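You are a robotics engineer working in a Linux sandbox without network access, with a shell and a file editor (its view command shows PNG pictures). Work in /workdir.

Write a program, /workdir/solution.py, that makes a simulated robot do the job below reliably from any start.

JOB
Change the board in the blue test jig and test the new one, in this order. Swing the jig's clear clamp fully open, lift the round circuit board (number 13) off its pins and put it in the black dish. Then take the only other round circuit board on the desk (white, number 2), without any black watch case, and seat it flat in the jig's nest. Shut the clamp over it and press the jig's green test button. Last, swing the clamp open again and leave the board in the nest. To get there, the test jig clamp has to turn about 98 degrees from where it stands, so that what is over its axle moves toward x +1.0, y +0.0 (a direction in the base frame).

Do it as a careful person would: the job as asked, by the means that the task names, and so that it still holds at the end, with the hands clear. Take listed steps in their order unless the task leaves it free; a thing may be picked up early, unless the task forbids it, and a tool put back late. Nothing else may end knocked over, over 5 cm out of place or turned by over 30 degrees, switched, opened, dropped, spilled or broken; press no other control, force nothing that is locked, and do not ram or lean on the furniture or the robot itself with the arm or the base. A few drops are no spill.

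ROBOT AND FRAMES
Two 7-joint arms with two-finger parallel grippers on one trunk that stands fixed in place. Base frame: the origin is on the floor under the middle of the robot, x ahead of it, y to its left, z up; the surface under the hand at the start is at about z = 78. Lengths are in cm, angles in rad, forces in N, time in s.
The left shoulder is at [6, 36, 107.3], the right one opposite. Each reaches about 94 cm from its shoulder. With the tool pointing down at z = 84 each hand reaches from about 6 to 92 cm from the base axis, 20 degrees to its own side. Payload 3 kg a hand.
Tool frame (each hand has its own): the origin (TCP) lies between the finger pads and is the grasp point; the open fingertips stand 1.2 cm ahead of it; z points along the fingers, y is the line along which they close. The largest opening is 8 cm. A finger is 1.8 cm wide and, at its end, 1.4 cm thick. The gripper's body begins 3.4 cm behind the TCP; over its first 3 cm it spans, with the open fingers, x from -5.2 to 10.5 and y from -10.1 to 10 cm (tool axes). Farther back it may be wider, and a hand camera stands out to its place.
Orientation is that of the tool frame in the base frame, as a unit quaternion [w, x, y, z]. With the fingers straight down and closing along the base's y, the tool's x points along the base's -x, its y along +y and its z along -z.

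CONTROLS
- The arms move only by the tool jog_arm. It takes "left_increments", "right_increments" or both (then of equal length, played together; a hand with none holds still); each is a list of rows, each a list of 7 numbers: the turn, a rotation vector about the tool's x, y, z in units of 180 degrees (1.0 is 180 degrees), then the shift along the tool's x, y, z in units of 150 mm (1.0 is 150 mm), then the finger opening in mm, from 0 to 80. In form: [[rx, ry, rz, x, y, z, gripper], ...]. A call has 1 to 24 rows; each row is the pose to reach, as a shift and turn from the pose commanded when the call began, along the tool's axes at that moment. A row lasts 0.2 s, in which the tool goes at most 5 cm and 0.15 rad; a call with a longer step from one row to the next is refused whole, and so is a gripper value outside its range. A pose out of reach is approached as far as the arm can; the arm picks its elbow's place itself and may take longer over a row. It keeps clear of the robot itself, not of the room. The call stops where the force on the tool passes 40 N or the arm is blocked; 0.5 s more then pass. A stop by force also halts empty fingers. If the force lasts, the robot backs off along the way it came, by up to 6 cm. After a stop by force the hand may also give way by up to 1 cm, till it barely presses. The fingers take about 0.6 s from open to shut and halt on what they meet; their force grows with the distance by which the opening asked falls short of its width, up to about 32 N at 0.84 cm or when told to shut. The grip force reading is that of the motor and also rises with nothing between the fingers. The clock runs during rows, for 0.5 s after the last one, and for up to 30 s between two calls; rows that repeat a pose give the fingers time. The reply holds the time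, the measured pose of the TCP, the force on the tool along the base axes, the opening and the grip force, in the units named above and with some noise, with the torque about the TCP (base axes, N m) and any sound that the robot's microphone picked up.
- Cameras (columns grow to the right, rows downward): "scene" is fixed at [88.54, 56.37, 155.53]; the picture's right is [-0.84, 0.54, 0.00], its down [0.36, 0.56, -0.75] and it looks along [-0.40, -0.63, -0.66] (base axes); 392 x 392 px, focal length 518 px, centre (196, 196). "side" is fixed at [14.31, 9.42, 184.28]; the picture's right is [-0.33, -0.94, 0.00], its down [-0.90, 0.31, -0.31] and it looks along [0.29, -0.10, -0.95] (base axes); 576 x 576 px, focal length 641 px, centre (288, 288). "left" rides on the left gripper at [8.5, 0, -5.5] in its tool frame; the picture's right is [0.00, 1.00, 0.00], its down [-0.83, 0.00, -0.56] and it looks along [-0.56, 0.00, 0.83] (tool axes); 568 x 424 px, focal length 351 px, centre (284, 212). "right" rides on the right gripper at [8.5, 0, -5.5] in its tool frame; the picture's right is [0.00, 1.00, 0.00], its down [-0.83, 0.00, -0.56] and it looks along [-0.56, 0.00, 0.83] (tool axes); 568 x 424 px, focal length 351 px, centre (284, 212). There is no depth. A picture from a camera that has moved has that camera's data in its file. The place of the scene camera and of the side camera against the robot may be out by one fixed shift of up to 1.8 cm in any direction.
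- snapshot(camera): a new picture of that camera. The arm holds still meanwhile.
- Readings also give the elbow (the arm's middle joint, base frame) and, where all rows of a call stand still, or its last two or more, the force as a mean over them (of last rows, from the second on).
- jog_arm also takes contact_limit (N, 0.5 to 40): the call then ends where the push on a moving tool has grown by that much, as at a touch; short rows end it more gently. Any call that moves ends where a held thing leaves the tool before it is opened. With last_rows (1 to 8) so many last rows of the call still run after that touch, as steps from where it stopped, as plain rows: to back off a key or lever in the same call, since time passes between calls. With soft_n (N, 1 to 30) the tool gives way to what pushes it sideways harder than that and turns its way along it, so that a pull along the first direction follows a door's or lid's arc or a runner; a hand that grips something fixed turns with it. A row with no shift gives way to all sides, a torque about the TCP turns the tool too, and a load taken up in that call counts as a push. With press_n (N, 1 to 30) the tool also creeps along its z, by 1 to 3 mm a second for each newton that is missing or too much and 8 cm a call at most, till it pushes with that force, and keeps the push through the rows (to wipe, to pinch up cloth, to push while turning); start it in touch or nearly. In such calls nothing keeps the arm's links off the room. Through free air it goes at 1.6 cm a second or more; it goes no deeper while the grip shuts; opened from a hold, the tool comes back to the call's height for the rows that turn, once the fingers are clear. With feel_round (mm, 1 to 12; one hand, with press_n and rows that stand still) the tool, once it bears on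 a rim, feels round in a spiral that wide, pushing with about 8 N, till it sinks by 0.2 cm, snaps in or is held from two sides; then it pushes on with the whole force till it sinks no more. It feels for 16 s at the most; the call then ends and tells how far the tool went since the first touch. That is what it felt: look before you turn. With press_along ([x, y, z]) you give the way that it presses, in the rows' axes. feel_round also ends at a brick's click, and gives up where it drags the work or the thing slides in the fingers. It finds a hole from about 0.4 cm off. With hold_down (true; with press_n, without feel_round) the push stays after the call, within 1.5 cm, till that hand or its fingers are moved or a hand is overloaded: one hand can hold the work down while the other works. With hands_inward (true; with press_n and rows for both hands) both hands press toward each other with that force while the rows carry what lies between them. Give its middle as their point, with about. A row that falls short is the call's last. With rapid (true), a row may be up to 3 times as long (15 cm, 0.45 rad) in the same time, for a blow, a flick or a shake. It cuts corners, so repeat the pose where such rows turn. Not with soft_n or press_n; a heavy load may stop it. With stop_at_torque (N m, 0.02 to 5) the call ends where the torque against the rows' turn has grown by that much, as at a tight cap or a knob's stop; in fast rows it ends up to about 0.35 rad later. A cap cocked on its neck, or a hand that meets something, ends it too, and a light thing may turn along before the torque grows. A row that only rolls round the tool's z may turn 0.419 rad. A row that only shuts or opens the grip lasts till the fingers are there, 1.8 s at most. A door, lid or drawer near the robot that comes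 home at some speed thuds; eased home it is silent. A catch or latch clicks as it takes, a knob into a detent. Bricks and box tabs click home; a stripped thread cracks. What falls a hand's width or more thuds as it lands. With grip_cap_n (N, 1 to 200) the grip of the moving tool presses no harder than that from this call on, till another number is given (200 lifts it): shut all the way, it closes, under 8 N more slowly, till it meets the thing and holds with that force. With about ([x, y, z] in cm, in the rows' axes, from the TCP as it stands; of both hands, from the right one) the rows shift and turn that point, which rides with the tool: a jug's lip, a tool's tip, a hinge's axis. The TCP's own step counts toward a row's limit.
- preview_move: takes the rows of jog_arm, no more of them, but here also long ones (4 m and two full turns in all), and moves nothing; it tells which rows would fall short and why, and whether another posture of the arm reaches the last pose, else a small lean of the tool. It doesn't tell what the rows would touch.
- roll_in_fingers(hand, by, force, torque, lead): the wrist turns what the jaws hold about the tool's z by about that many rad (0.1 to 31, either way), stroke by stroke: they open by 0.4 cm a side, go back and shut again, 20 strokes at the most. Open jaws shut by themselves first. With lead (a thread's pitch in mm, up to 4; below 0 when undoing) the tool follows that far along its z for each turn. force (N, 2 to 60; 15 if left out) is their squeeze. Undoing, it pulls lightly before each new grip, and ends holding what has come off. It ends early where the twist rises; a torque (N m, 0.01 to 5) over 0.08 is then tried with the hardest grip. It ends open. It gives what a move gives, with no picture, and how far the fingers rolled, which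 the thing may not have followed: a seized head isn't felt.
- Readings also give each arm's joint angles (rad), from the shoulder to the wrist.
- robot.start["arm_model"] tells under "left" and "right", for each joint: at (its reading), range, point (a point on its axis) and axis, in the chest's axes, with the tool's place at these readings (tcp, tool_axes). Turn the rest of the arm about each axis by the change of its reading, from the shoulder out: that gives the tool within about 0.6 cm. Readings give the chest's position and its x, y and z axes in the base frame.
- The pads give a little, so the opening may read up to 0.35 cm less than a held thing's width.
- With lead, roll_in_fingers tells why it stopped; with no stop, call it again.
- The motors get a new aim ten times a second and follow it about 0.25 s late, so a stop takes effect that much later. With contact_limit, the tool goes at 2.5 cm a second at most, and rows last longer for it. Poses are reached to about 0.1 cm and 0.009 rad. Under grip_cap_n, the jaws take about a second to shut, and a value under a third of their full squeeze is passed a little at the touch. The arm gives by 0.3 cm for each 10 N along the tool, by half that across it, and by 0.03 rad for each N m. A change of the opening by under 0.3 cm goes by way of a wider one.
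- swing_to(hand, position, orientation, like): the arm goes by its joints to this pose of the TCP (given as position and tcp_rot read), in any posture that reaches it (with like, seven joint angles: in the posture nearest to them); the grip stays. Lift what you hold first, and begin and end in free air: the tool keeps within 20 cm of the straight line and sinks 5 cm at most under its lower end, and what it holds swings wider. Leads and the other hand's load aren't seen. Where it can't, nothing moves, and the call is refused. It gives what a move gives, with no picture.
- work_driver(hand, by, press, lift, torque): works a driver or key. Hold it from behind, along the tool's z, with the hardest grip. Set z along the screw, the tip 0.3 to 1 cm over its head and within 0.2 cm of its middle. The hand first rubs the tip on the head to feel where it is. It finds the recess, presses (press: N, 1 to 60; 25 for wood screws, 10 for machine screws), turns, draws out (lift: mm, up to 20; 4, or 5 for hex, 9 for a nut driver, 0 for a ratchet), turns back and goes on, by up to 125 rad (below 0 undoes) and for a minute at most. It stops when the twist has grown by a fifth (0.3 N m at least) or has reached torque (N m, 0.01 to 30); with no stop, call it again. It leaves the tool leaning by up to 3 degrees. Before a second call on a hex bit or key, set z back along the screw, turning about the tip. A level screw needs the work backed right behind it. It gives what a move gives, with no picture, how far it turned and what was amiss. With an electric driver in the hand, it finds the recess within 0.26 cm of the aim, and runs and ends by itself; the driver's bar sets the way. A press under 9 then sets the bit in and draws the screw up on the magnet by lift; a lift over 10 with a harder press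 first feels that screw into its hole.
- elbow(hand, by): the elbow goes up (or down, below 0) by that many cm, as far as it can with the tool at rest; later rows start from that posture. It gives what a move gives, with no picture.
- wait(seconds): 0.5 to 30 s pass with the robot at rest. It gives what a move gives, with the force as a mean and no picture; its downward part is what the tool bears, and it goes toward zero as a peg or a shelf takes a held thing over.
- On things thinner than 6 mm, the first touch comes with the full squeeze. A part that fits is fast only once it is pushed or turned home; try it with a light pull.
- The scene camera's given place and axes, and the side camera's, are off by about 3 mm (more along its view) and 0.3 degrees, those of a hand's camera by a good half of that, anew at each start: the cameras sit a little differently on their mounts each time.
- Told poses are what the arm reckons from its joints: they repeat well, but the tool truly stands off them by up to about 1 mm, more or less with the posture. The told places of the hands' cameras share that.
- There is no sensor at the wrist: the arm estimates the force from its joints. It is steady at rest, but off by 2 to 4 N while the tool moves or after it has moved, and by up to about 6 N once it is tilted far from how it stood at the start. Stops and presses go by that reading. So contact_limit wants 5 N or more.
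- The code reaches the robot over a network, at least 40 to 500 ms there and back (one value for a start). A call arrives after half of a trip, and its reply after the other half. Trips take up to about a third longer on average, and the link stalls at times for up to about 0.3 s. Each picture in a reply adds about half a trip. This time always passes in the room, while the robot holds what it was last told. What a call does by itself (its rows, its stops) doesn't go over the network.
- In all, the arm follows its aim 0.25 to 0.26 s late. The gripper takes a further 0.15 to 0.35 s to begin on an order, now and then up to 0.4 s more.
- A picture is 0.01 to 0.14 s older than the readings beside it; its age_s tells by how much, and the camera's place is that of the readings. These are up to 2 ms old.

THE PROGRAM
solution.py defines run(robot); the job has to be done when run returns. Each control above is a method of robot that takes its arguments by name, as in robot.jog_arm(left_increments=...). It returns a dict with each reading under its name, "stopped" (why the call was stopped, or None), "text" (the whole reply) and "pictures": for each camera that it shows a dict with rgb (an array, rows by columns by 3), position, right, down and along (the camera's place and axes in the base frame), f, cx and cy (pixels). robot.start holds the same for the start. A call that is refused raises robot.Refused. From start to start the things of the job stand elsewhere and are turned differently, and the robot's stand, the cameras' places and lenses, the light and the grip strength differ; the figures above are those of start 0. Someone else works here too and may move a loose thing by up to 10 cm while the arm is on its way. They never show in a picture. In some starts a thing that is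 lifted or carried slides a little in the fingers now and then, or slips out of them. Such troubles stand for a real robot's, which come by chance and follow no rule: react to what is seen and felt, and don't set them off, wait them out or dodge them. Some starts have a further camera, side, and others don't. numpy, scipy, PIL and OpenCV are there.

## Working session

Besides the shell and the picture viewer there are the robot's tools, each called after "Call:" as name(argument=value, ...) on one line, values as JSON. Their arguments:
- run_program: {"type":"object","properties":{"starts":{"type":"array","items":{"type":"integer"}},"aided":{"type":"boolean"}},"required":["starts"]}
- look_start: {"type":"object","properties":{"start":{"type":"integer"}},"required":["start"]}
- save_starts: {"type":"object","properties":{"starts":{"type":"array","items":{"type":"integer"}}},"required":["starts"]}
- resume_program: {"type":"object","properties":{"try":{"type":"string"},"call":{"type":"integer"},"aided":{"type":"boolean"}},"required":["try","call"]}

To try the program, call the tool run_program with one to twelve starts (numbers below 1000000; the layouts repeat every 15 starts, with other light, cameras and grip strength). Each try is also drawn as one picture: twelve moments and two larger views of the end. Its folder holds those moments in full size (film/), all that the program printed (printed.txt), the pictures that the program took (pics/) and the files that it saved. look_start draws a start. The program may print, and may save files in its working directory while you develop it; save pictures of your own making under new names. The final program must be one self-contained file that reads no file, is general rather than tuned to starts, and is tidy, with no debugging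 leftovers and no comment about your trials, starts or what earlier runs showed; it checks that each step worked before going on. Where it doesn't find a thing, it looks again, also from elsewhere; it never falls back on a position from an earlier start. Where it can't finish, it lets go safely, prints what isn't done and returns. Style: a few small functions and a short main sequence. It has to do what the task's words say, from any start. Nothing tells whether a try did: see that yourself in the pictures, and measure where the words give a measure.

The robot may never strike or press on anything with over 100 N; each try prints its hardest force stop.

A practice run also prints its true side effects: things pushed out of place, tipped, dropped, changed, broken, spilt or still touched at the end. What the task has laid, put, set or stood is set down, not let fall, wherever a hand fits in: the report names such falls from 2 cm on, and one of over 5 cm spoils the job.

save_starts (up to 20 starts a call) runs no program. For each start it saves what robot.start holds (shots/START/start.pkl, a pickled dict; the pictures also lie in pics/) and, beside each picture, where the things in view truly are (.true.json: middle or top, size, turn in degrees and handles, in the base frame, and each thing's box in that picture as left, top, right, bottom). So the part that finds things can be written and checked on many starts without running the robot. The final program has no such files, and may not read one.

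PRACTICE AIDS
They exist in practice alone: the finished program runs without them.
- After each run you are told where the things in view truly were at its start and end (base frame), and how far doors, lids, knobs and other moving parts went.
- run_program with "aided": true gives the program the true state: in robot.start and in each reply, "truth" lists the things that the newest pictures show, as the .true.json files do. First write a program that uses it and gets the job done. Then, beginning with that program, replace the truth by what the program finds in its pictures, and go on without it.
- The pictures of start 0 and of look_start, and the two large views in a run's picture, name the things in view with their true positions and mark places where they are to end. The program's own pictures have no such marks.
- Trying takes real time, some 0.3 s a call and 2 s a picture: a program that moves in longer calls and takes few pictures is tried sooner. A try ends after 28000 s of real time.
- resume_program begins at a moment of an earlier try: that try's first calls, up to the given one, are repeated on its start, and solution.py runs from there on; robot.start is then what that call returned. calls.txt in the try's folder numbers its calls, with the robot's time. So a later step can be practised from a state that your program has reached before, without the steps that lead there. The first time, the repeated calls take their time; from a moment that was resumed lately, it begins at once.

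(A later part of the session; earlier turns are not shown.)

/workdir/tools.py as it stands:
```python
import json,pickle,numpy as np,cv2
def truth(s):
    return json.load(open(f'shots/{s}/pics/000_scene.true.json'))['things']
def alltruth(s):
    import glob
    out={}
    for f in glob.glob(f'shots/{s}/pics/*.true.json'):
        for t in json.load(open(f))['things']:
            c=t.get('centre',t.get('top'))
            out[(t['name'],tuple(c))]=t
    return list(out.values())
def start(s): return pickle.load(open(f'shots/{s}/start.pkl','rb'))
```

View /workdir/pics/m_scene.png

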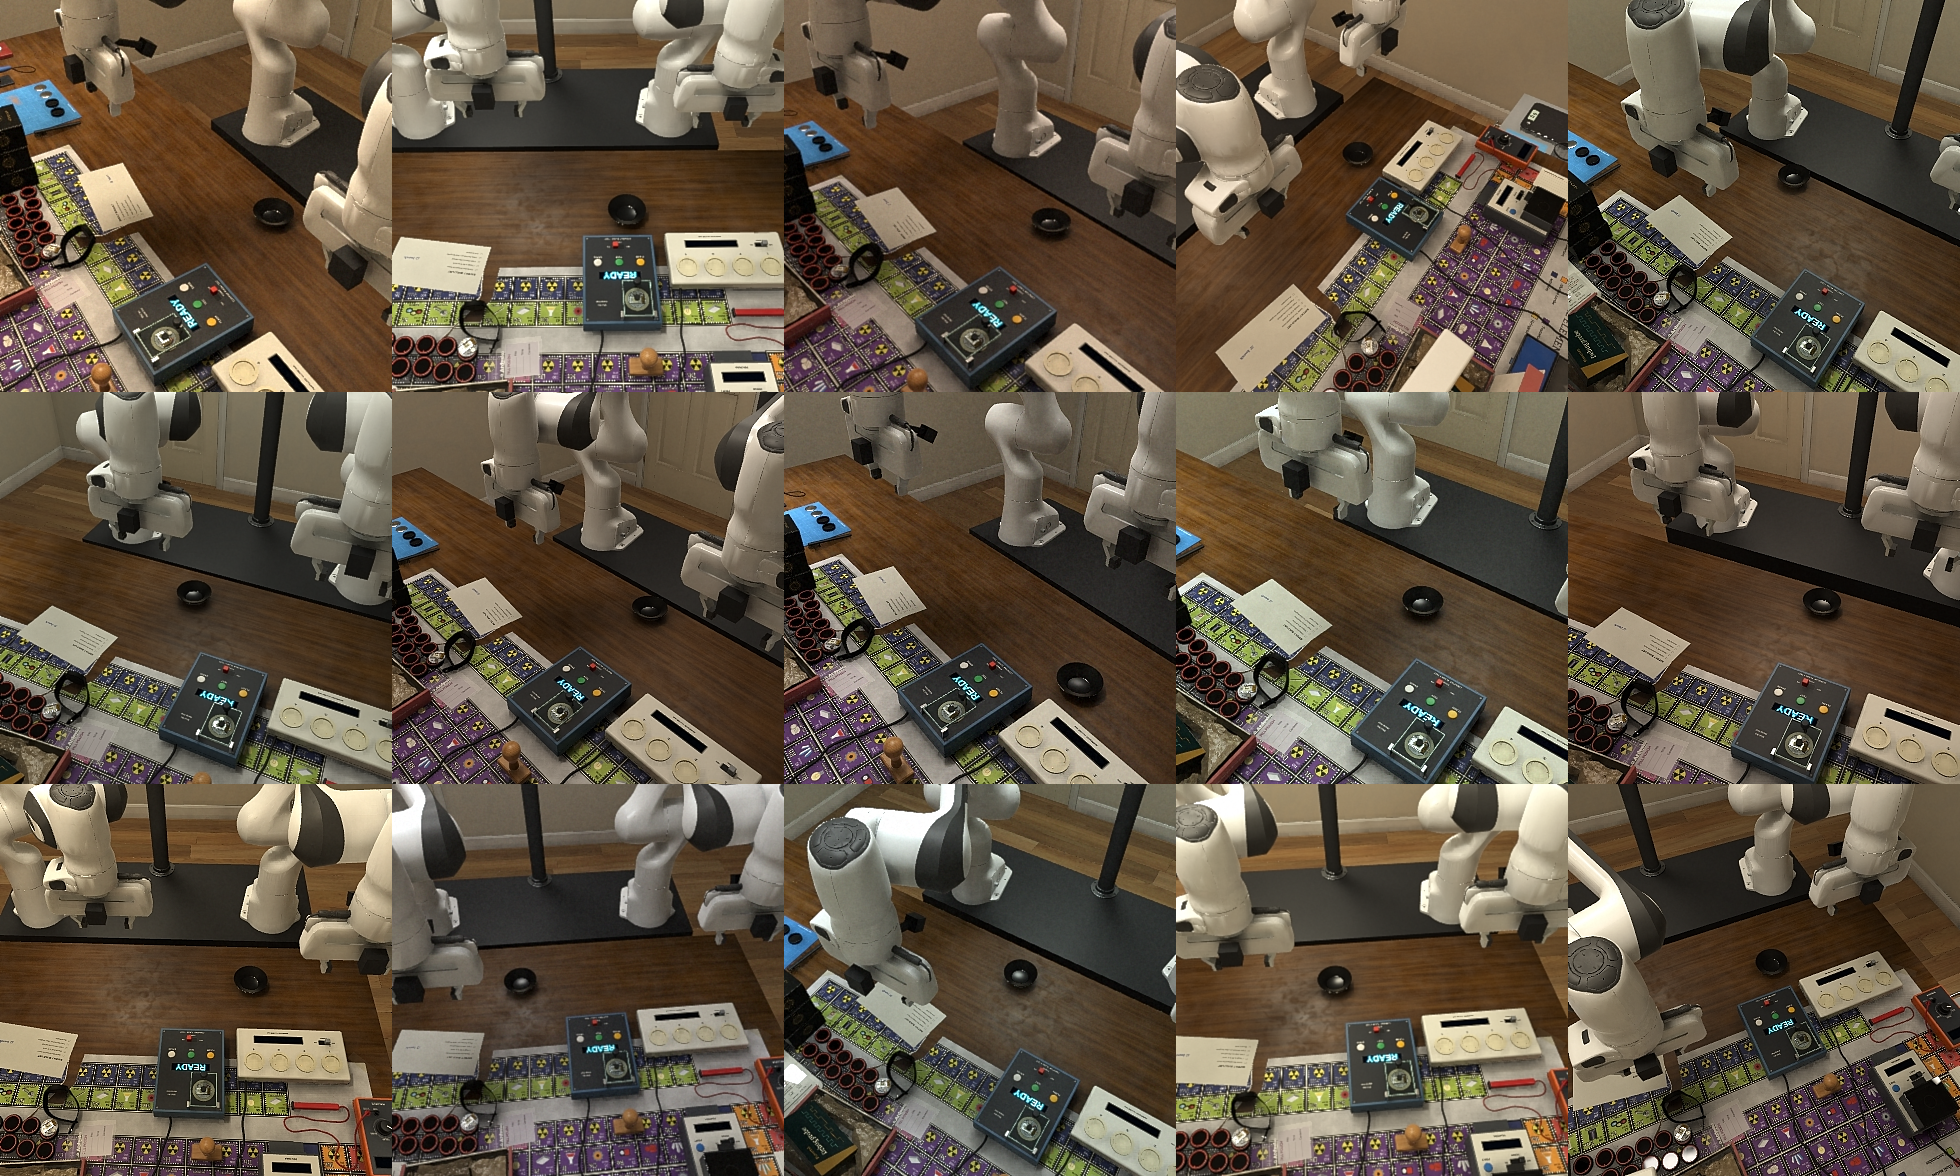

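View /workdir/pics/m_side.png

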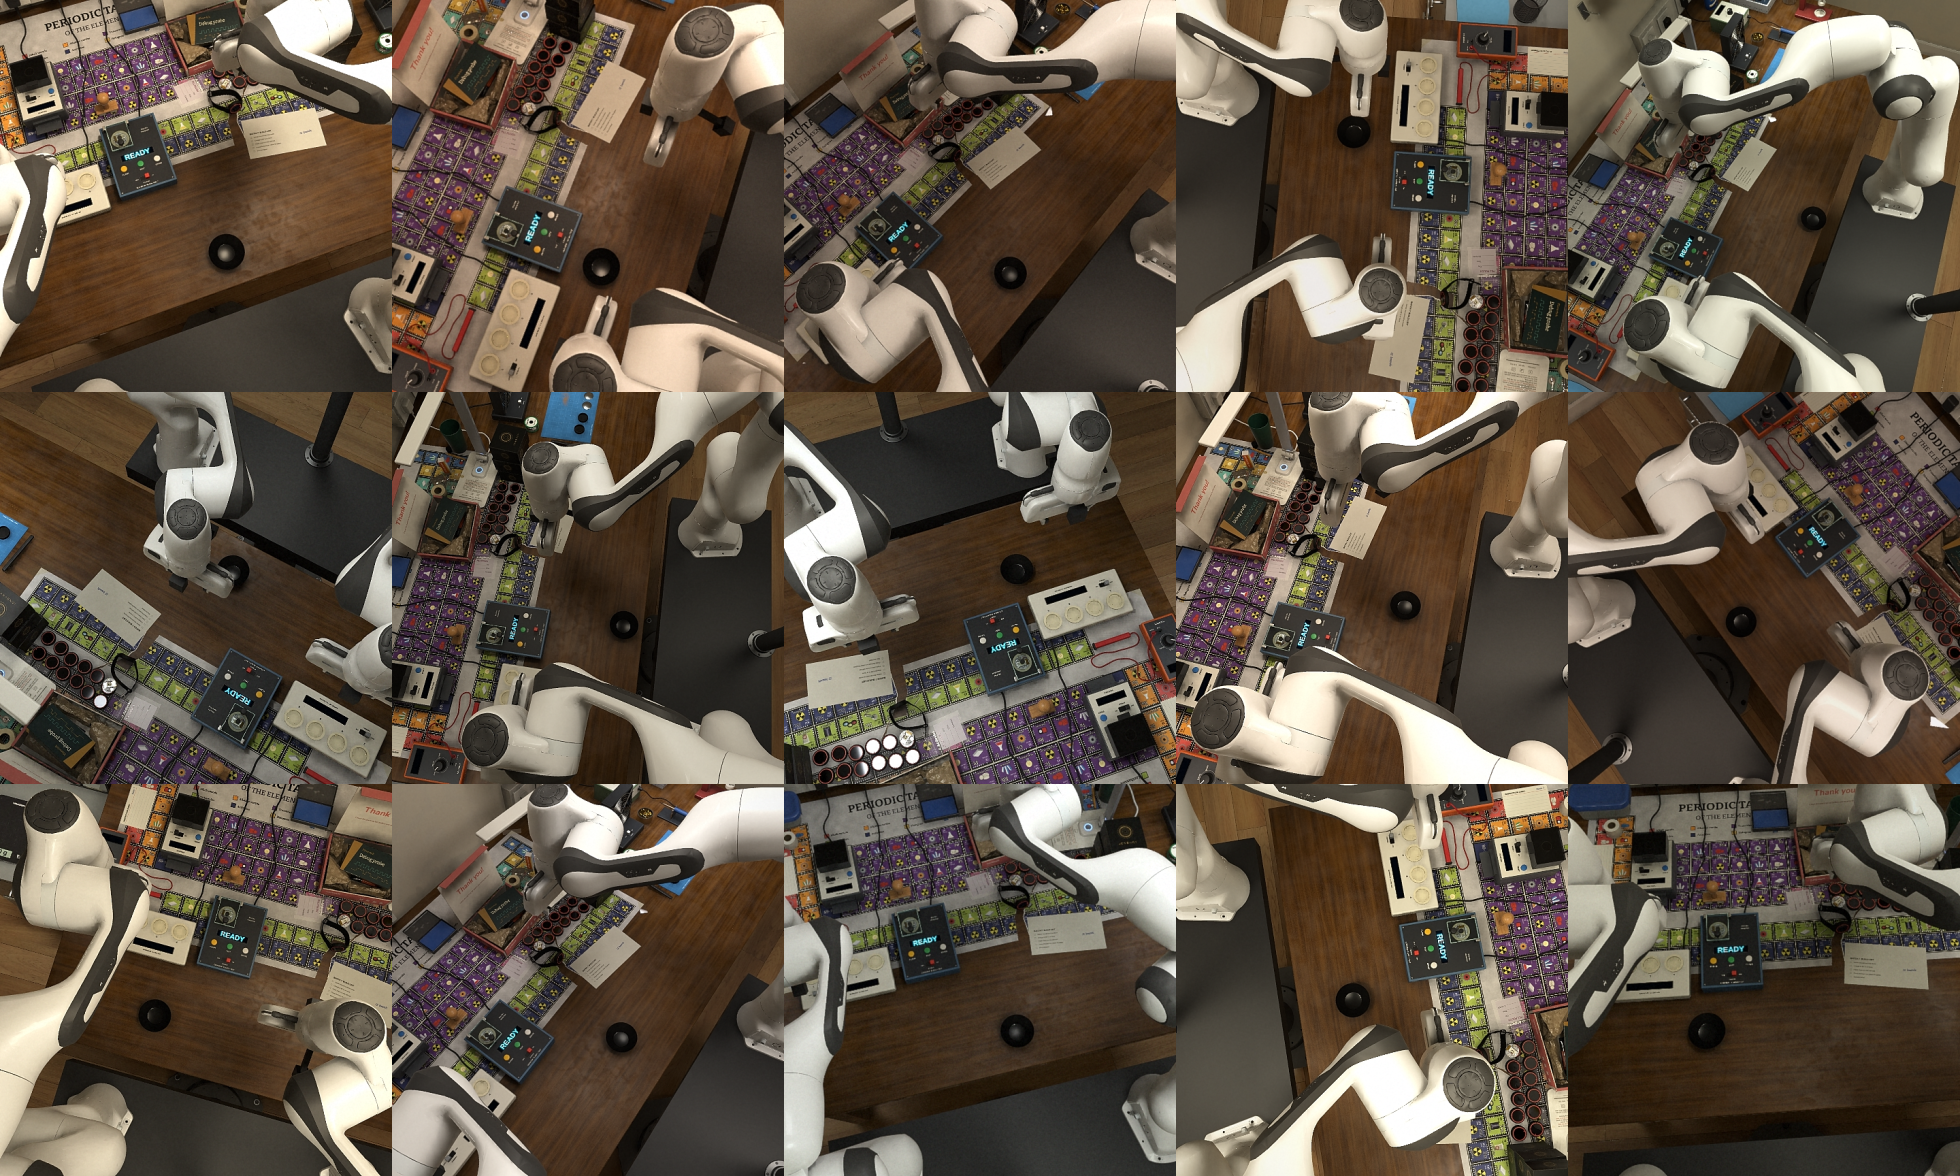

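```bash
cd /workdir; cat > base.py <<'E'
import numpy as np, cv2, pickle
from scipy.spatial.transform import Rotation as Rot

DOWN = np.diag([-1.0, 1.0, -1.0])
def Rz(d): return Rot.from_euler('z', d, degrees=True).as_matrix()
def Ry(d): return Rot.from_euler('y', d, degrees=True).as_matrix()
def Rx(d): return Rot.from_euler('x', d, degrees=True).as_matrix()
def qmat(q): return Rot.from_quat([q[1], q[2], q[3], q[0]]).as_matrix()
def mquat(R):
    q = Rot.from_matrix(R).as_quat(); return [float(q[3]), float(q[0]), float(q[1]), float(q[2])]

class Arm:
    def __init__(s, robot, name):
        s.robot, s.name = robot, name
        s.read(robot.start); s.gap = s.r[name+'_finger_gap']*10
        s.gap = float(np.clip(s.gap,0,80))
        s.sync()
    def read(s, r):
        s.r = r
        s.p = np.array(r[s.name+'_position']); s.R = qmat(r[s.name+'_tcp_rot'])
        s.f = np.array(r[s.name+'_contact_force']); s.w = r[s.name+'_finger_gap']
    def sync(s): s.cp, s.cR = s.p.copy(), s.R.copy()
    def play(s, poses, **kw):
        for i in range(0, len(poses), 24):
            part = poses[i:i+24]
            rows = [list(Rot.from_matrix(s.cR.T@R).as_rotvec()/np.pi) + list(s.cR.T@(p-s.cp)/15) + [g] for p, R, g in part]
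            rows = [[float(v) for v in r] for r in rows]
            s.read(s.robot.jog_arm(**{s.name+'_increments': rows}, **kw))
            s.cp, s.cR, s.gap = part[-1]
            if s.r['stopped'] or 'soft_n' in kw or 'press_n' in kw: s.sync()
            if s.r['stopped']:
                print('STOP', s.r['stopped']); return False
        return True
    def move(s, p=None, R=None, gap=None, step=4.0, hold=0, **kw):
        p = s.cp if p is None else np.array(p, float); R = s.cR if R is None else R
        gap = s.gap if gap is None else gap
        rv = Rot.from_matrix(s.cR.T@R).as_rotvec()
        n = int(max(1, np.ceil(np.linalg.norm(p-s.cp)/step), np.ceil(np.linalg.norm(rv)/0.13)))
        poses = [(s.cp+(p-s.cp)*k/n, s.cR@Rot.from_rotvec(rv*k/n).as_matrix(), gap) for k in range(1, n+1)]
        return s.play(poses+[poses[-1]]*hold, **kw)
    def snap(s, cam=None):
        cam = cam or s.name
        r = s.robot.snapshot(camera=cam); s.read(r)
        return r['pictures'][cam]
    def show(s, tag=''):
        print(tag, s.name, 'p', s.p, 'err', np.round(s.p-s.cp,2), 'f', s.f, 'w', s.w, 'gf', s.r[s.name+'_grasp_force'], 't', s.r['clock'], 'stop', s.r['stopped'])
def find(tr, name): return [t for t in tr if t['name']==name]
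E
cat > e1.py <<'E'
def run(robot):
    L, Rr = Arm(robot,'left'), Arm(robot,'right')
    J = np.array([66.7,11.5,82.0]); B = np.array([74.6,-20.7,79.5])
    L.move([J[0]-3,J[1],100], DOWN); L.show(); print(L.r['text']); print(L.r['pictures'].keys(), L.r.keys())
    L.snap()
    L.move([J[0],J[1],90], DOWN); L.snap()
    # camera straight down
    Rv = Ry(34)@DOWN
    L.move(np.array([J[0],J[1],98])-Rv@np.array([8.5,0,-5.5])+[0,0,3], Rv); L.show(); L.snap()
    L.move([J[0],J[1],95], DOWN)
    L.move([J[0],J[1],89], Rz(-90)@DOWN); L.show(); L.snap()
    L.move([J[0],J[1]+10,105], DOWN)
    Rr.move([B[0],B[1],100], DOWN); Rr.snap()
    Rr.move([B[0],B[1],88], DOWN); Rr.show(); Rr.snap()
    Rr.move([B[0],B[1],88], Rz(-70)@DOWN); Rr.show(); Rr.snap()
    Rr.move([B[0],B[1],105], DOWN)
E
cat base.py e1.py > solution.py
```

```text
(no output)
```

Call:
run_program(starts=[0], aided=true)

```text
start 0: the program crashed; ended at 3 s after 2 calls; force stops 0; side effects: none; picture: runs/002_start0/film.png
truly, at the start (base frame, cm): test jig clamp middle [66.7, 11.5, 83.7], turned to 0.0 degrees (shut 0.0, open 100.0); circuit board middle [66.7, 11.5, 82.5], turned -90.0 degrees; parts dish middle [30.3, -4.6, 79.2], turned 9.0 degrees; circuit board middle [74.6, -20.7, 79.5], turned -90.0 degrees; test jig nest top [66.7, 11.5, 82.0], turned -90.0 degrees; test jig test button middle [58.4, 8.5, 82.1], slid to -0.0 (shut 0.0, open 0.2); charger power switch middle [53.7, 39.9, 81.7], slid to 0.0 (shut 0.0, open 1.2); charger middle [56.5, 31.5, 79.7], turned -90.0 degrees; wristwatch middle [67.1, -20.2, 80.2], turned -90.0 degrees; test jig flash button middle [58.4, 12.9, 82.1], slid to -0.0 (shut 0.0, open 0.2); first part of the stud strap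 middle [68.2, -16.7, 79.6], turned to -0.3 degrees (shut -40.0, open 40.0); first part of the holed strap middle [69.4, -22.8, 79.6], turned to 0.3 degrees (shut -40.0, open 40.0); twin-tip probe middle [68.0, 34.9, 78.6], turned -90.0 degrees; second part of the stud strap middle [70.2, -15.5, 79.1], turned to -0.1 degrees (shut -40.0, open 40.0); second part of the holed strap middle [71.4, -21.8, 79.2], turned to 0.4 degrees (shut -40.0, open 40.0); third part of the holed strap middle [72.6, -19.7, 79.0], turned to 0.1 degrees (shut -40.0, open 40.0)
truly, at the end (base frame, cm): test jig clamp middle [66.7, 11.5, 83.7], turned to 0.0 degrees (shut 0.0, open 100.0); circuit board middle [66.7, 11.5, 82.5], turned -90.0 degrees; parts dish middle [30.3, -4.6, 79.2], turned 9.0 degrees; circuit board middle [74.6, -20.7, 79.5], turned -90.0 degrees; test jig nest top [66.7, 11.5, 82.0], turned -90.0 degrees; test jig test button middle [58.4, 8.5, 82.1], slid to -0.0 (shut 0.0, open 0.2); test jig flash button middle [58.4, 12.9, 82.1], slid to -0.0 (shut 0.0, open 0.2); test jig power switch middle [54.5, 7.9, 82.7], slid to 1.2 (shut 0.0, open 1.2); test jig erase button middle [58.4, 4.1, 82.1], slid to -0.0 (shut 0.0, open 0.2); test jig middle [61.5, 8.5, 80.9], turned -90.0 degrees; rubber stamp middle [78.5, 12.5, 81.9], turned -90.0 degrees; charger middle [56.5, 31.5, 79.7], turned -90.0 degrees; label printer print button middle [85.5, 24.9, 83.6], slid to -0.0 (shut 0.0, open 0.2); wristwatch middle [67.1, -20.2, 80.2], turned -90.0 degrees; first part of the stud strap middle [68.2, -16.7, 79.6], turned to -0.3 degrees (shut -40.0, open 40.0); first part of the holed strap middle [69.4, -22.8, 79.6], turned to 0.3 degrees (shut -40.0, open 40.0)
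truly, parts that move: test jig clamp turns from 0 (shut) to 100 (open) degrees: 0 at the start, 0 to 0 on the way, 0 at the end; test jig test button slides from 0 (shut) to 2 (open) mm: -0 at the start, -0 to -0 on the way, -0 at the end; charger power switch slides from 0 (shut) to 12 (open) mm: 0 at the start, 0 to 0 on the way, 0 at the end; test jig flash button slides from 0 (shut) to 2 (open) mm: -0 at the start, -0 to -0 on the way, -0 at the end; first part of the stud strap turns from -40 (shut) to 40 (open) degrees: -0.3 at the start, -0.3 to -0.3 on the way, -0.3 at the end; first part of the holed strap turns from -40 (shut) to 40 (open) degrees: 0.3 at the start, 0.3 to 0.3 on the way, 0.3 at the end; second part of the stud strap turns from -40 (shut) to 40 (open) degrees: -0.1 at the start, -0.1 to -0.1 on the way, -0.1 at the end; second part of the holed strap turns from -40 (shut) to 40 (open) degrees: 0.4 at the start, 0.4 to 0.4 on the way, 0.4 at the end
 left p [ 63.63  11.42 100.01] err [-0.07 -0.08  0.01] f [-0.7  1.4 -2.1] w 8.0 gf 0.0 t 2.1 stop None
clock: 2.1
left_position: [63.63, 11.42, 100.01]
left_tcp_rot: [-0.001, -0.001, 1.0, 0.002]
left_contact_force: [-0.7, 1.4, -2.1]
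left_wrist_torque: [-0.11, -0.01, 0.33]
left_finger_gap: 8.0
left_grasp_force: 0.0
left_joint angles: [0.169, 0.314, 0.255, 1.847, -0.096, 0.995, 0.468]
left_elbow: [22.8, 31.0, 134.9]
right_position: [59.36, -20.4, 110.2]
right_tcp_rot: [0.0, 0.0, 1.0, 0.0]
right_contact_force: [0.7, -1.4, -0.8]
right_wrist_torque: [0.03, 0.03, -0.13]
right_finger_gap: 8.0
right_grasp_force: 0.2
right_joint angles: [0.206, 0.003, 0.077, 1.984, 0.0, 1.154, 0.284]
right_elbow: [14.0, -33.7, 138.91]
left joints allow a turn about the tool's z of: [4.538, -1.745]
chest position: [-0.01, 0.02, 107.3]
chest axes: [[1.0, 0.0, 0.0002], [0.0, 1.0, -0.0001], [-0.0002, 0.0001, 1.0]]
dict_keys([]) dict_keys(['stopped', 'text', 'clock', 'left_position', 'left_tcp_rot', 'left_contact_force', 'left_wrist_torque', 'left_finger_gap', 'left_grasp_force', 'left_joint angles', 'left_elbow', 'right_position', 'right_tcp_rot', 'right_contact_force', 'right_wrist_torque', 'right_finger_gap', 'right_grasp_force', 'right_joint angles', 'right_elbow', "left joints allow a turn about the tool's z of", 'chest position', 'chest axes', 'truth', 'pictures'])
Traceback (most recent call last):
  File "solution.py", line 52, in run
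    L.snap()
    ~~~~~~^^
  File "solution.py", line 43, in snap
    r = s.robot.snapshot(camera=cam); s.read(r)
                                      ~~~~~~^^^
  File "solution.py", line 20, in read
    s.p = np.array(r[s.name+'_position']); s.R = qmat(r[s.name+'_tcp_rot'])
                   ~^^^^^^^^^^^^^^^^^^^^
KeyError: 'left_position'
```

```bash
cd /workdir; python3 - <<'E'
s=open('base.py').read()
s=s.replace("r = s.robot.snapshot(camera=cam); s.read(r)\n        return r['pictures'][cam]","r = s.robot.snapshot(camera=cam); s.last=r\n        s.n=getattr(s,'n',0)+1\n        return r['pictures'][cam]")
open('base.py','w').write(s)
s=open('e1.py').read()
s=s.replace("    L.snap()\n","    L.snap(); print(L.last['text'], L.last.keys())\n")
open('e1.py','w').write(s)
E
cat base.py e1.py > solution.py
```

```text
(no output)
```

Call:
run_program(starts=[0], aided=true)

```text
start 0: the program ran to its end; ended at 29 s after 17 calls; force stops 0; side effects: none; picture: runs/003_start0/film.png
truly, at the start (base frame, cm): test jig clamp middle [66.7, 11.5, 83.7], turned to 0.0 degrees (shut 0.0, open 100.0); circuit board middle [66.7, 11.5, 82.5], turned -90.0 degrees; parts dish middle [30.3, -4.6, 79.2], turned 9.0 degrees; circuit board middle [74.6, -20.7, 79.5], turned -90.0 degrees; test jig nest top [66.7, 11.5, 82.0], turned -90.0 degrees; test jig test button middle [58.4, 8.5, 82.1], slid to -0.0 (shut 0.0, open 0.2); charger power switch middle [53.7, 39.9, 81.7], slid to 0.0 (shut 0.0, open 1.2); charger middle [56.5, 31.5, 79.7], turned -90.0 degrees; wristwatch middle [67.1, -20.2, 80.2], turned -90.0 degrees; test jig flash button middle [58.4, 12.9, 82.1], slid to -0.0 (shut 0.0, open 0.2); first part of the stud strap middle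 [68.2, -16.7, 79.6], turned to -0.3 degrees (shut -40.0, open 40.0); first part of the holed strap middle [69.4, -22.8, 79.6], turned to 0.3 degrees (shut -40.0, open 40.0); twin-tip probe middle [68.0, 34.9, 78.6], turned -90.0 degrees; second part of the stud strap middle [70.2, -15.5, 79.1], turned to -0.1 degrees (shut -40.0, open 40.0); second part of the holed strap middle [71.4, -21.8, 79.2], turned to 0.4 degrees (shut -40.0, open 40.0); third part of the holed strap middle [72.6, -19.7, 79.0], turned to 0.1 degrees (shut -40.0, open 40.0)
truly, at the end (base frame, cm): test jig clamp middle [66.7, 11.5, 83.7], turned to 0.0 degrees (shut 0.0, open 100.0); circuit board middle [66.7, 11.5, 82.5], turned -90.0 degrees; parts dish middle [30.3, -4.6, 79.2], turned 9.0 degrees; circuit board middle [74.6, -20.7, 79.5], turned -90.0 degrees; test jig nest top [66.7, 11.5, 82.0], turned -90.0 degrees; test jig test button middle [58.4, 8.5, 82.1], slid to -0.0 (shut 0.0, open 0.2); test jig flash button middle [58.4, 12.9, 82.1], slid to -0.0 (shut 0.0, open 0.2); first part of the holed strap middle [69.4, -22.8, 79.6], turned to 0.3 degrees (shut -40.0, open 40.0); second part of the holed strap middle [71.4, -21.8, 79.2], turned to 0.4 degrees (shut -40.0, open 40.0); wristwatch middle [67.1, -20.2, 80.2], turned -90.0 degrees; third part of the holed strap middle [72.6, -19.7, 79.0], turned to 0.1 degrees (shut -40.0, open 40.0); watch case middle [75.2, -20.8, 78.6], turned 6.0 degrees; last part of the holed strap middle [73.1, -17.1, 79.0], turned to -0.0 degrees (shut -40.0, open 40.0); last part of the stud strap middle [74.7, -16.1, 78.9], turned to 0.0 degrees (shut -40.0, open 40.0); first part of the stud strap middle [68.2, -16.7, 79.6], turned to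 -0.3 degrees (shut -40.0, open 40.0); watch case middle [74.3, -24.9, 78.6], turned 32.0 degrees
truly, parts that move: test jig clamp turns from 0 (shut) to 100 (open) degrees: 0 at the start, 0 to 0 on the way, 0 at the end; test jig test button slides from 0 (shut) to 2 (open) mm: -0 at the start, -0 to -0 on the way, -0 at the end; charger power switch slides from 0 (shut) to 12 (open) mm: 0 at the start, 0 to 0 on the way, 0 at the end; test jig flash button slides from 0 (shut) to 2 (open) mm: -0 at the start, -0 to -0 on the way, -0 at the end; first part of the stud strap turns from -40 (shut) to 40 (open) degrees: -0.3 at the start, -0.3 to -0.3 on the way, -0.3 at the end; first part of the holed strap turns from -40 (shut) to 40 (open) degrees: 0.3 at the start, 0.3 to 0.3 on the way, 0.3 at the end; second part of the stud strap turns from -40 (shut) to 40 (open) degrees: -0.1 at the start, -0.1 to -0.1 on the way, -0.1 at the end; second part of the holed strap turns from -40 (shut) to 40 (open) degrees: 0.4 at the start, 0.4 to 0.4 on the way, 0.4 at the end
 left p [63.64 11.44 99.97] err [-0.06 -0.06 -0.03] f [-1.   1.1 -1.6] w 8.0 gf 0.0 t 2.1 stop None
clock: 2.1
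left_position: [63.64, 11.44, 99.97]
left_tcp_rot: [-0.001, -0.001, 1.0, 0.002]
left_contact_force: [-1.0, 1.1, -1.6]
left_wrist_torque: [-0.08, -0.06, 0.32]
left_finger_gap: 8.0
left_grasp_force: 0.0
left_joint angles: [0.169, 0.314, 0.255, 1.848, -0.096, 0.995, 0.468]
left_elbow: [22.8, 31.0, 134.9]
right_position: [59.37, -20.4, 110.19]
right_tcp_rot: [0.0, 0.0, 1.0, 0.0]
right_contact_force: [0.7, -1.1, -0.7]
right_wrist_torque: [0.01, 0.03, -0.15]
right_finger_gap: 8.0
right_grasp_force: 0.2
right_joint angles: [0.206, 0.003, 0.077, 1.984, 0.0, 1.154, 0.284]
right_elbow: [14.0, -33.7, 138.91]
left joints allow a turn about the tool's z of: [4.538, -1.745]
chest position: [-0.01, 0.02, 107.3]
chest axes: [[1.0, 0.0, 0.0001], [0.0, 1.0, -0.0001], [-0.0001, 0.0001, 1.0]]
dict_keys([]) dict_keys(['stopped', 'text', 'clock', 'left_position', 'left_tcp_rot', 'left_contact_force', 'left_wrist_torque', 'left_finger_gap', 'left_grasp_force', 'left_joint angles', 'left_elbow', 'right_position', 'right_tcp_rot', 'right_contact_force', 'right_wrist_torque', 'right_finger_gap', 'right_grasp_force', 'right_joint angles', 'right_elbow', "left joints allow a turn about the tool's z of", 'chest position', 'chest axes', 'truth', 'pictures'])
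taken dict_keys(['stopped', 'text', 'taken', 'truth', 'pictures'])
 left p [70.43 11.48 91.68] err [-0.24 -0.02 -0.01] f [-0.4 -1.2  0.4] w 8.0 gf 0.0 t 7.0 stop None
 left p [66.44 11.46 88.79] err [-0.26 -0.04 -0.21] f [-1.   0.   0.2] w 8.0 gf 0.1 t 13.2 stop None
 right p [ 74.58 -20.64  88.09] err [-0.02  0.06  0.09] f [-0.9 -0.4 -0.5] w 8.0 gf 0.0 t 21.5 stop None
 right p [ 74.59 -20.67  88.05] err [-0.01  0.03  0.05] f [-1.2 -1.5 -2.4] w 8.0 gf 0.0 t 25.1 stop None
```

```bash
cd /workdir; ls runs/003_start0 runs/003_start0/pics; cat runs/003_start0/calls.txt | cut -c1-200
```

```text
runs/003_start0:
calls.txt
film
film.png
pics
printed.txt
solution.py

runs/003_start0/pics:
000_left.json
000_left.png
000_right.json
000_right.png
000_scene.json
000_scene.png
000_side.json
000_side.png
002_left.json
002_left.png
004_left.json
004_left.png
007_left.json
007_left.png
011_left.json
011_left.png
015_right.json
015_right.png
017_right.json
017_right.png
020_right.json
020_right.png
1 2.1 s jog_arm
2 2.5 s snapshot
3 4.2 s jog_arm
4 4.6 s snapshot
5 7.0 s jog_arm
6 7.4 s snapshot
7 9.7 s jog_arm
8 13.2 s jog_arm
9 13.6 s snapshot
10 17.3 s jog_arm
11 19.4 s jog_arm
12 19.8 s snapshot
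13 21.5 s jog_arm
14 21.9 s snapshot
15 25.1 s jog_arm
16 25.5 s snapshot
17 28.5 s jog_arm
```

```bash
cd /workdir; cat >> tools.py <<'E'
def loadpic(path):
    p=json.load(open(path.replace('.png','.json')))
    for k in ('position','right','down','along'): p[k]=np.array(p[k])
    p['rgb']=cv2.imread(path)[...,::-1].copy()
    return p
def montage(paths,out,cols=2,scale=1.0,crop=None):
    ims=[]
    for p in paths:
        im=cv2.imread(p) if isinstance(p,str) else p[...,::-1].copy()
        if crop: im=im[crop[1]:crop[3],crop[0]:crop[2]]
        im=cv2.resize(im,None,fx=scale,fy=scale,interpolation=cv2.INTER_CUBIC if scale>1 else cv2.INTER_AREA)
        if isinstance(p,str): cv2.putText(im,'/'.join(p.split('/')[-3::2]),(3,12),0,0.4,(0,255,255),1)
        ims.append(im)
    h=max(i.shape[0] for i in ims); w=max(i.shape[1] for i in ims)
    ims=[np.pad(i,((0,h-i.shape[0]),(0,w-i.shape[1]),(0,0))) for i in ims]
    while len(ims)%cols: ims.append(np.zeros_like(ims[0]))
    cv2.imwrite(out,np.vstack([np.hstack(ims[i:i+cols]) for i in range(0,len(ims),cols)]))
E
python3 -c "
from tools import *
montage([f'runs/003_start0/pics/{n}_left.png' for n in ['002','004','007','011']],'pics/a.png',2,1.7)
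montage([f'runs/003_start0/pics/{n}_right.png' for n in ['015','017','020']],'pics/b.png',2,1.7)"
```

```text
(no output)
```

View /workdir/pics/a.png

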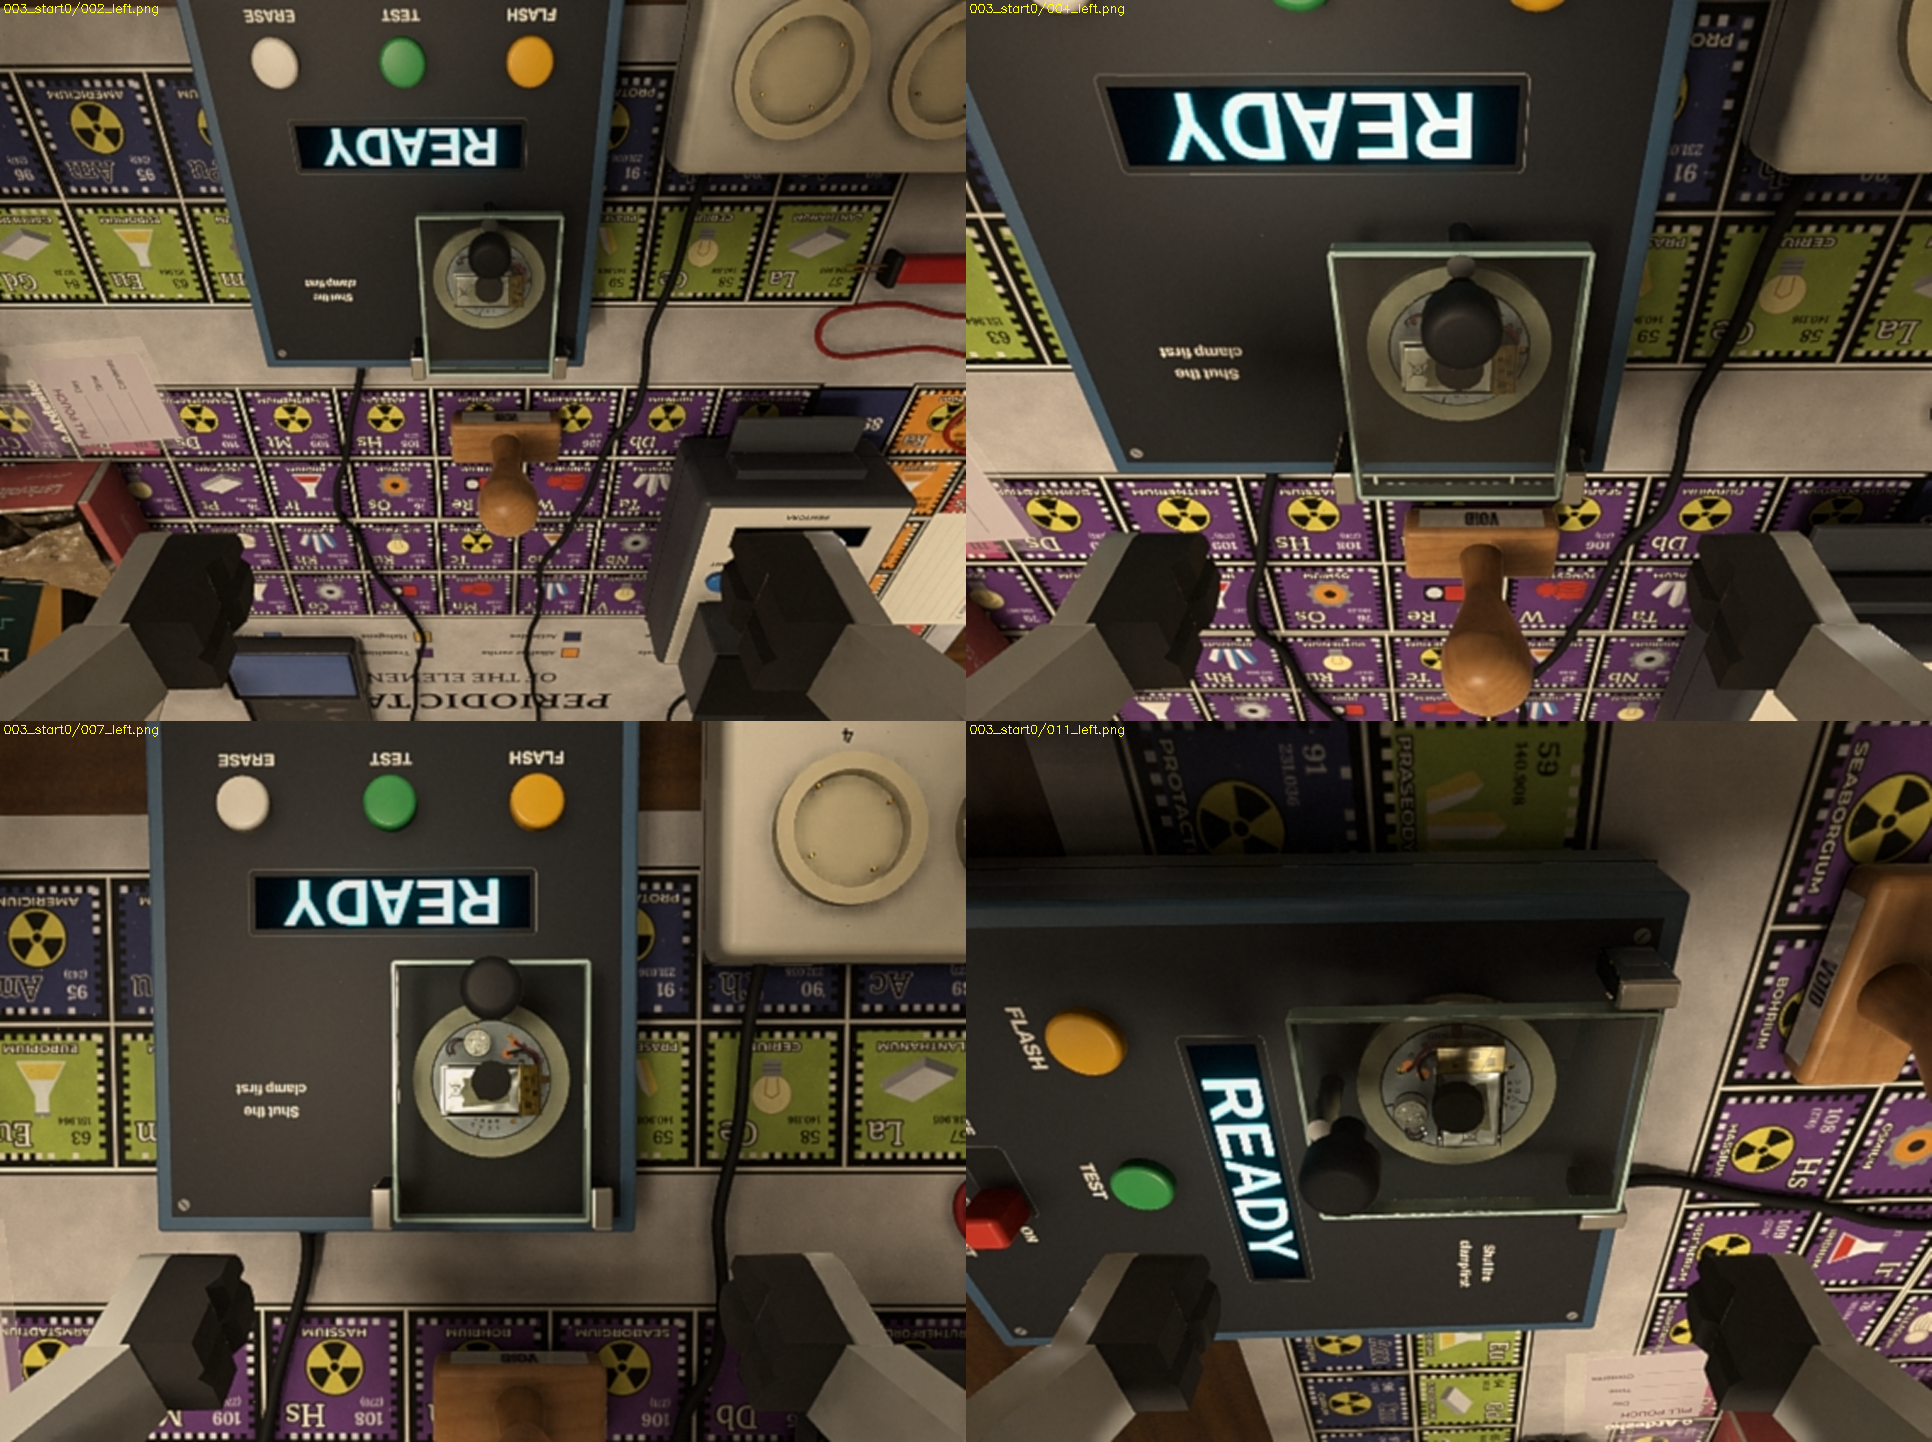

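View /workdir/pics/b.png

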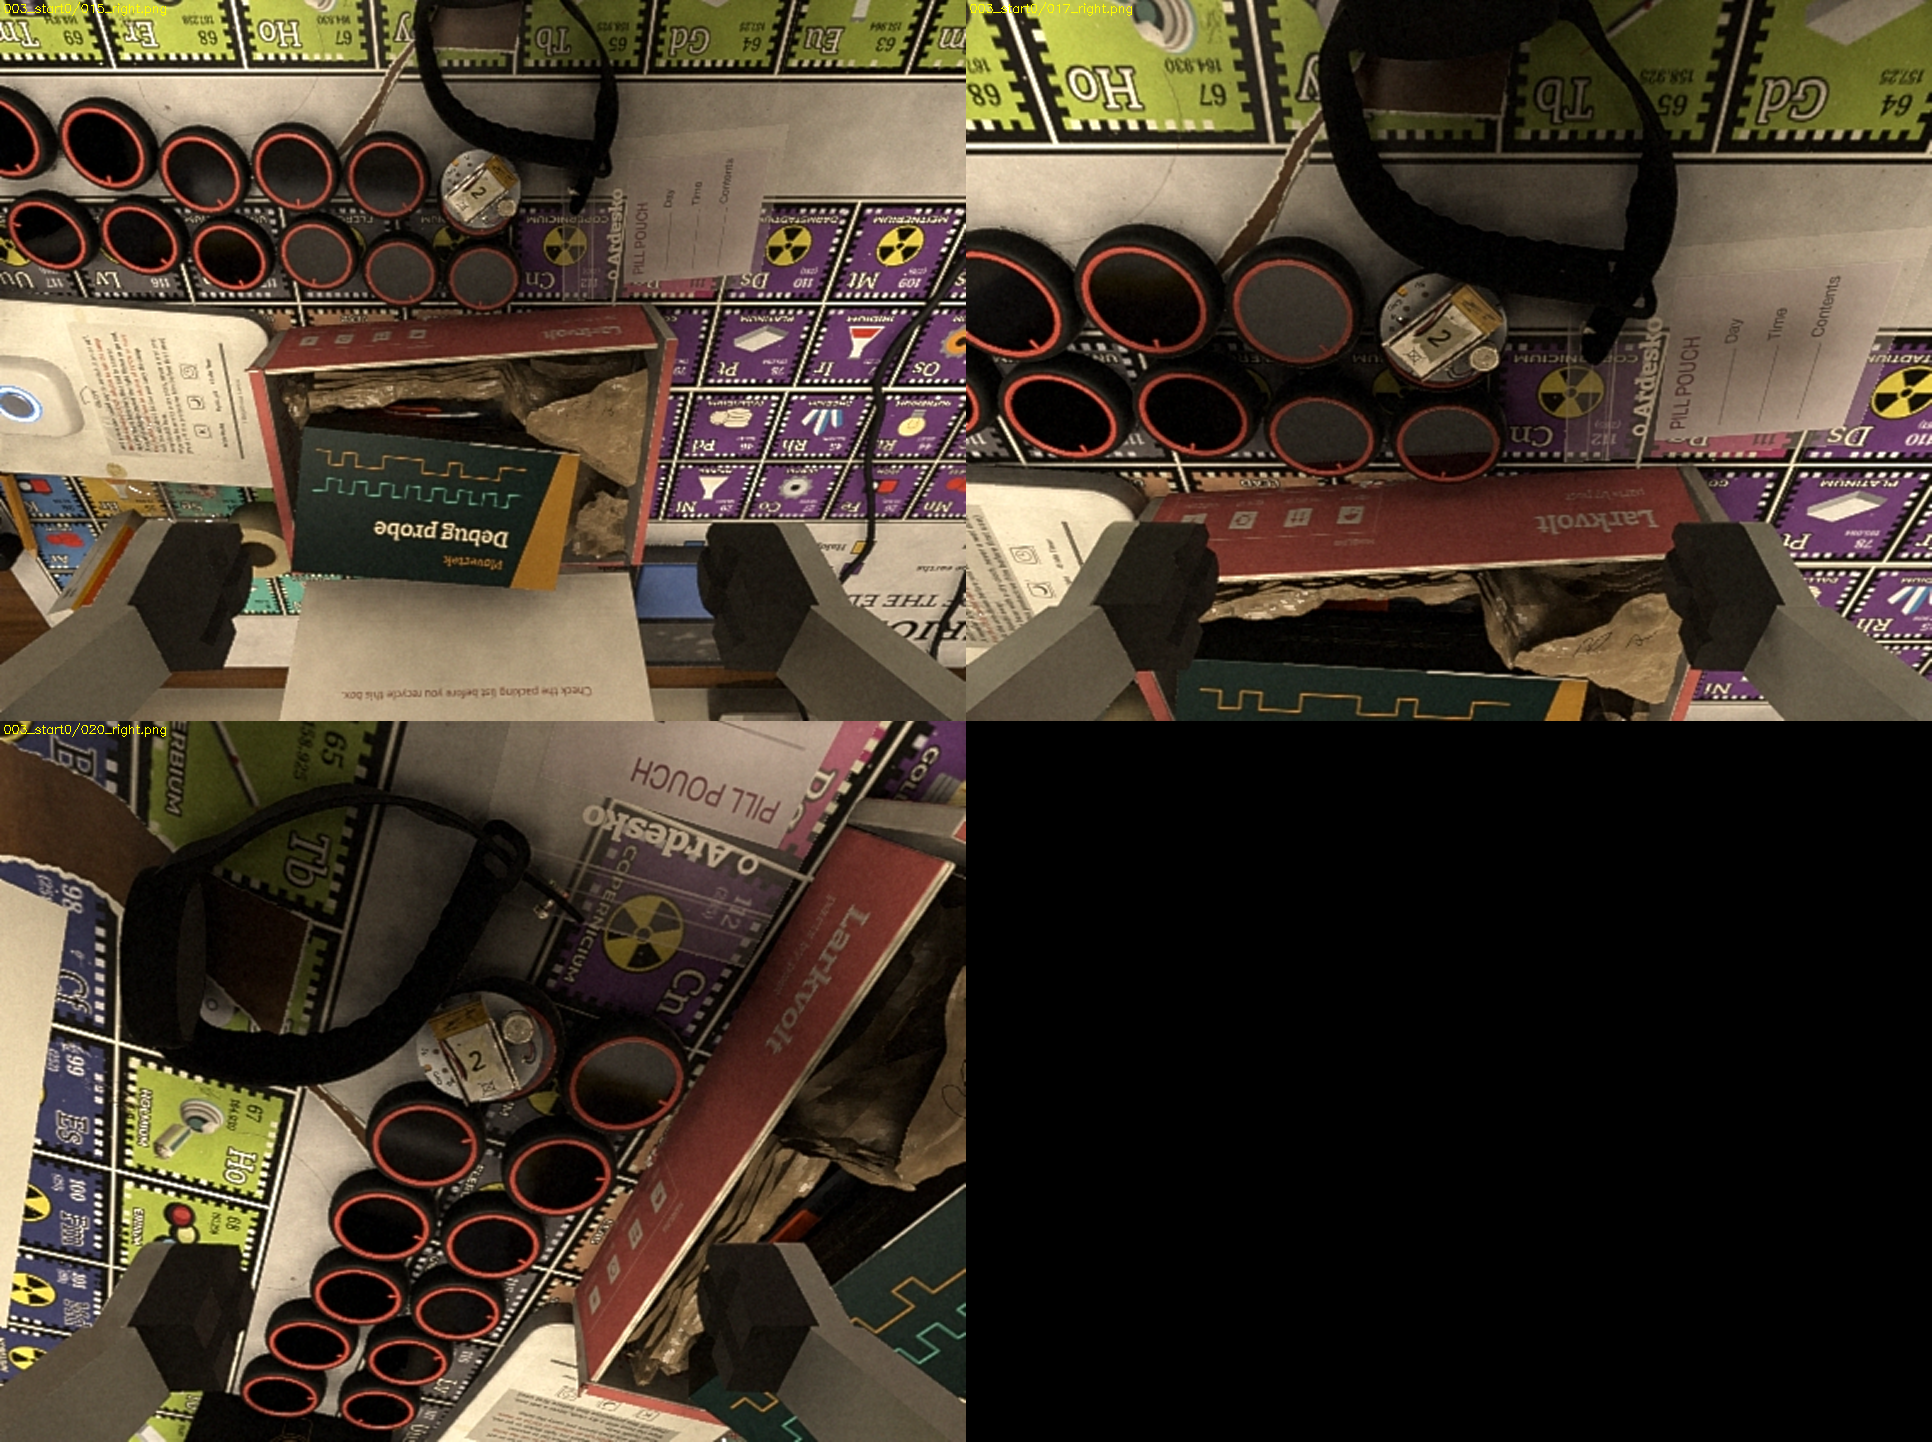

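```bash
cd /workdir; cat >> base.py <<'E'
CAMP=np.array([8.5,0,-5.5])
def campose(target, yaw, elev, dist):
    """tool pose that has the camera look at target from given heading / elevation"""
    R = Rz(yaw)@Ry(elev-56)@DOWN
    along = R@np.array([-0.56,0,0.83])
    return np.array(target)-dist*along-R@CAMP, R
def dump(tr, seen):
    for t in tr:
        k=(t['name'],tuple(t.get('centre',t.get('top'))))
        if k not in seen:
            seen.add(k); print({a:b for a,b in t.items() if a!='box'})
E
cat > e1.py <<'E'
def run(robot):
    L, Rr = Arm(robot,'left'), Arm(robot,'right')
    seen=set()
    J = np.array([66.7,11.5,82.0]); B = np.array([74.6,-20.7,79.5])
    def look(A,T,yaw,el,d):
        p,R=campose(T,yaw,el,d); print('look',np.round(p,1)); A.move(p,R,hold=2); A.snap(); dump(A.last['truth'],seen)
    L.move([J[0]-3,J[1],100], DOWN)
    look(L,J+[0,0,1],0,80,14)
    look(L,J+[0,0,1],0,30,16)
    look(L,J+[0,0,1],-70,35,15)
    look(L,J+[0,0,1],-90,24,16)
    L.move(L.cp+[0,0,10])
    L.move([J[0]-10,J[1]+20,105], DOWN)
    Rr.move([B[0],B[1],100], DOWN)
    look(Rr,B,0,90,15)
    look(Rr,B,0,90,25)
    look(Rr,B,-50,70,16)
    look(Rr,B,-90,45,16)
    Rr.move([B[0],B[1],105], DOWN)
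E
cat base.py e1.py > solution.py
```

```text
(no output)
```

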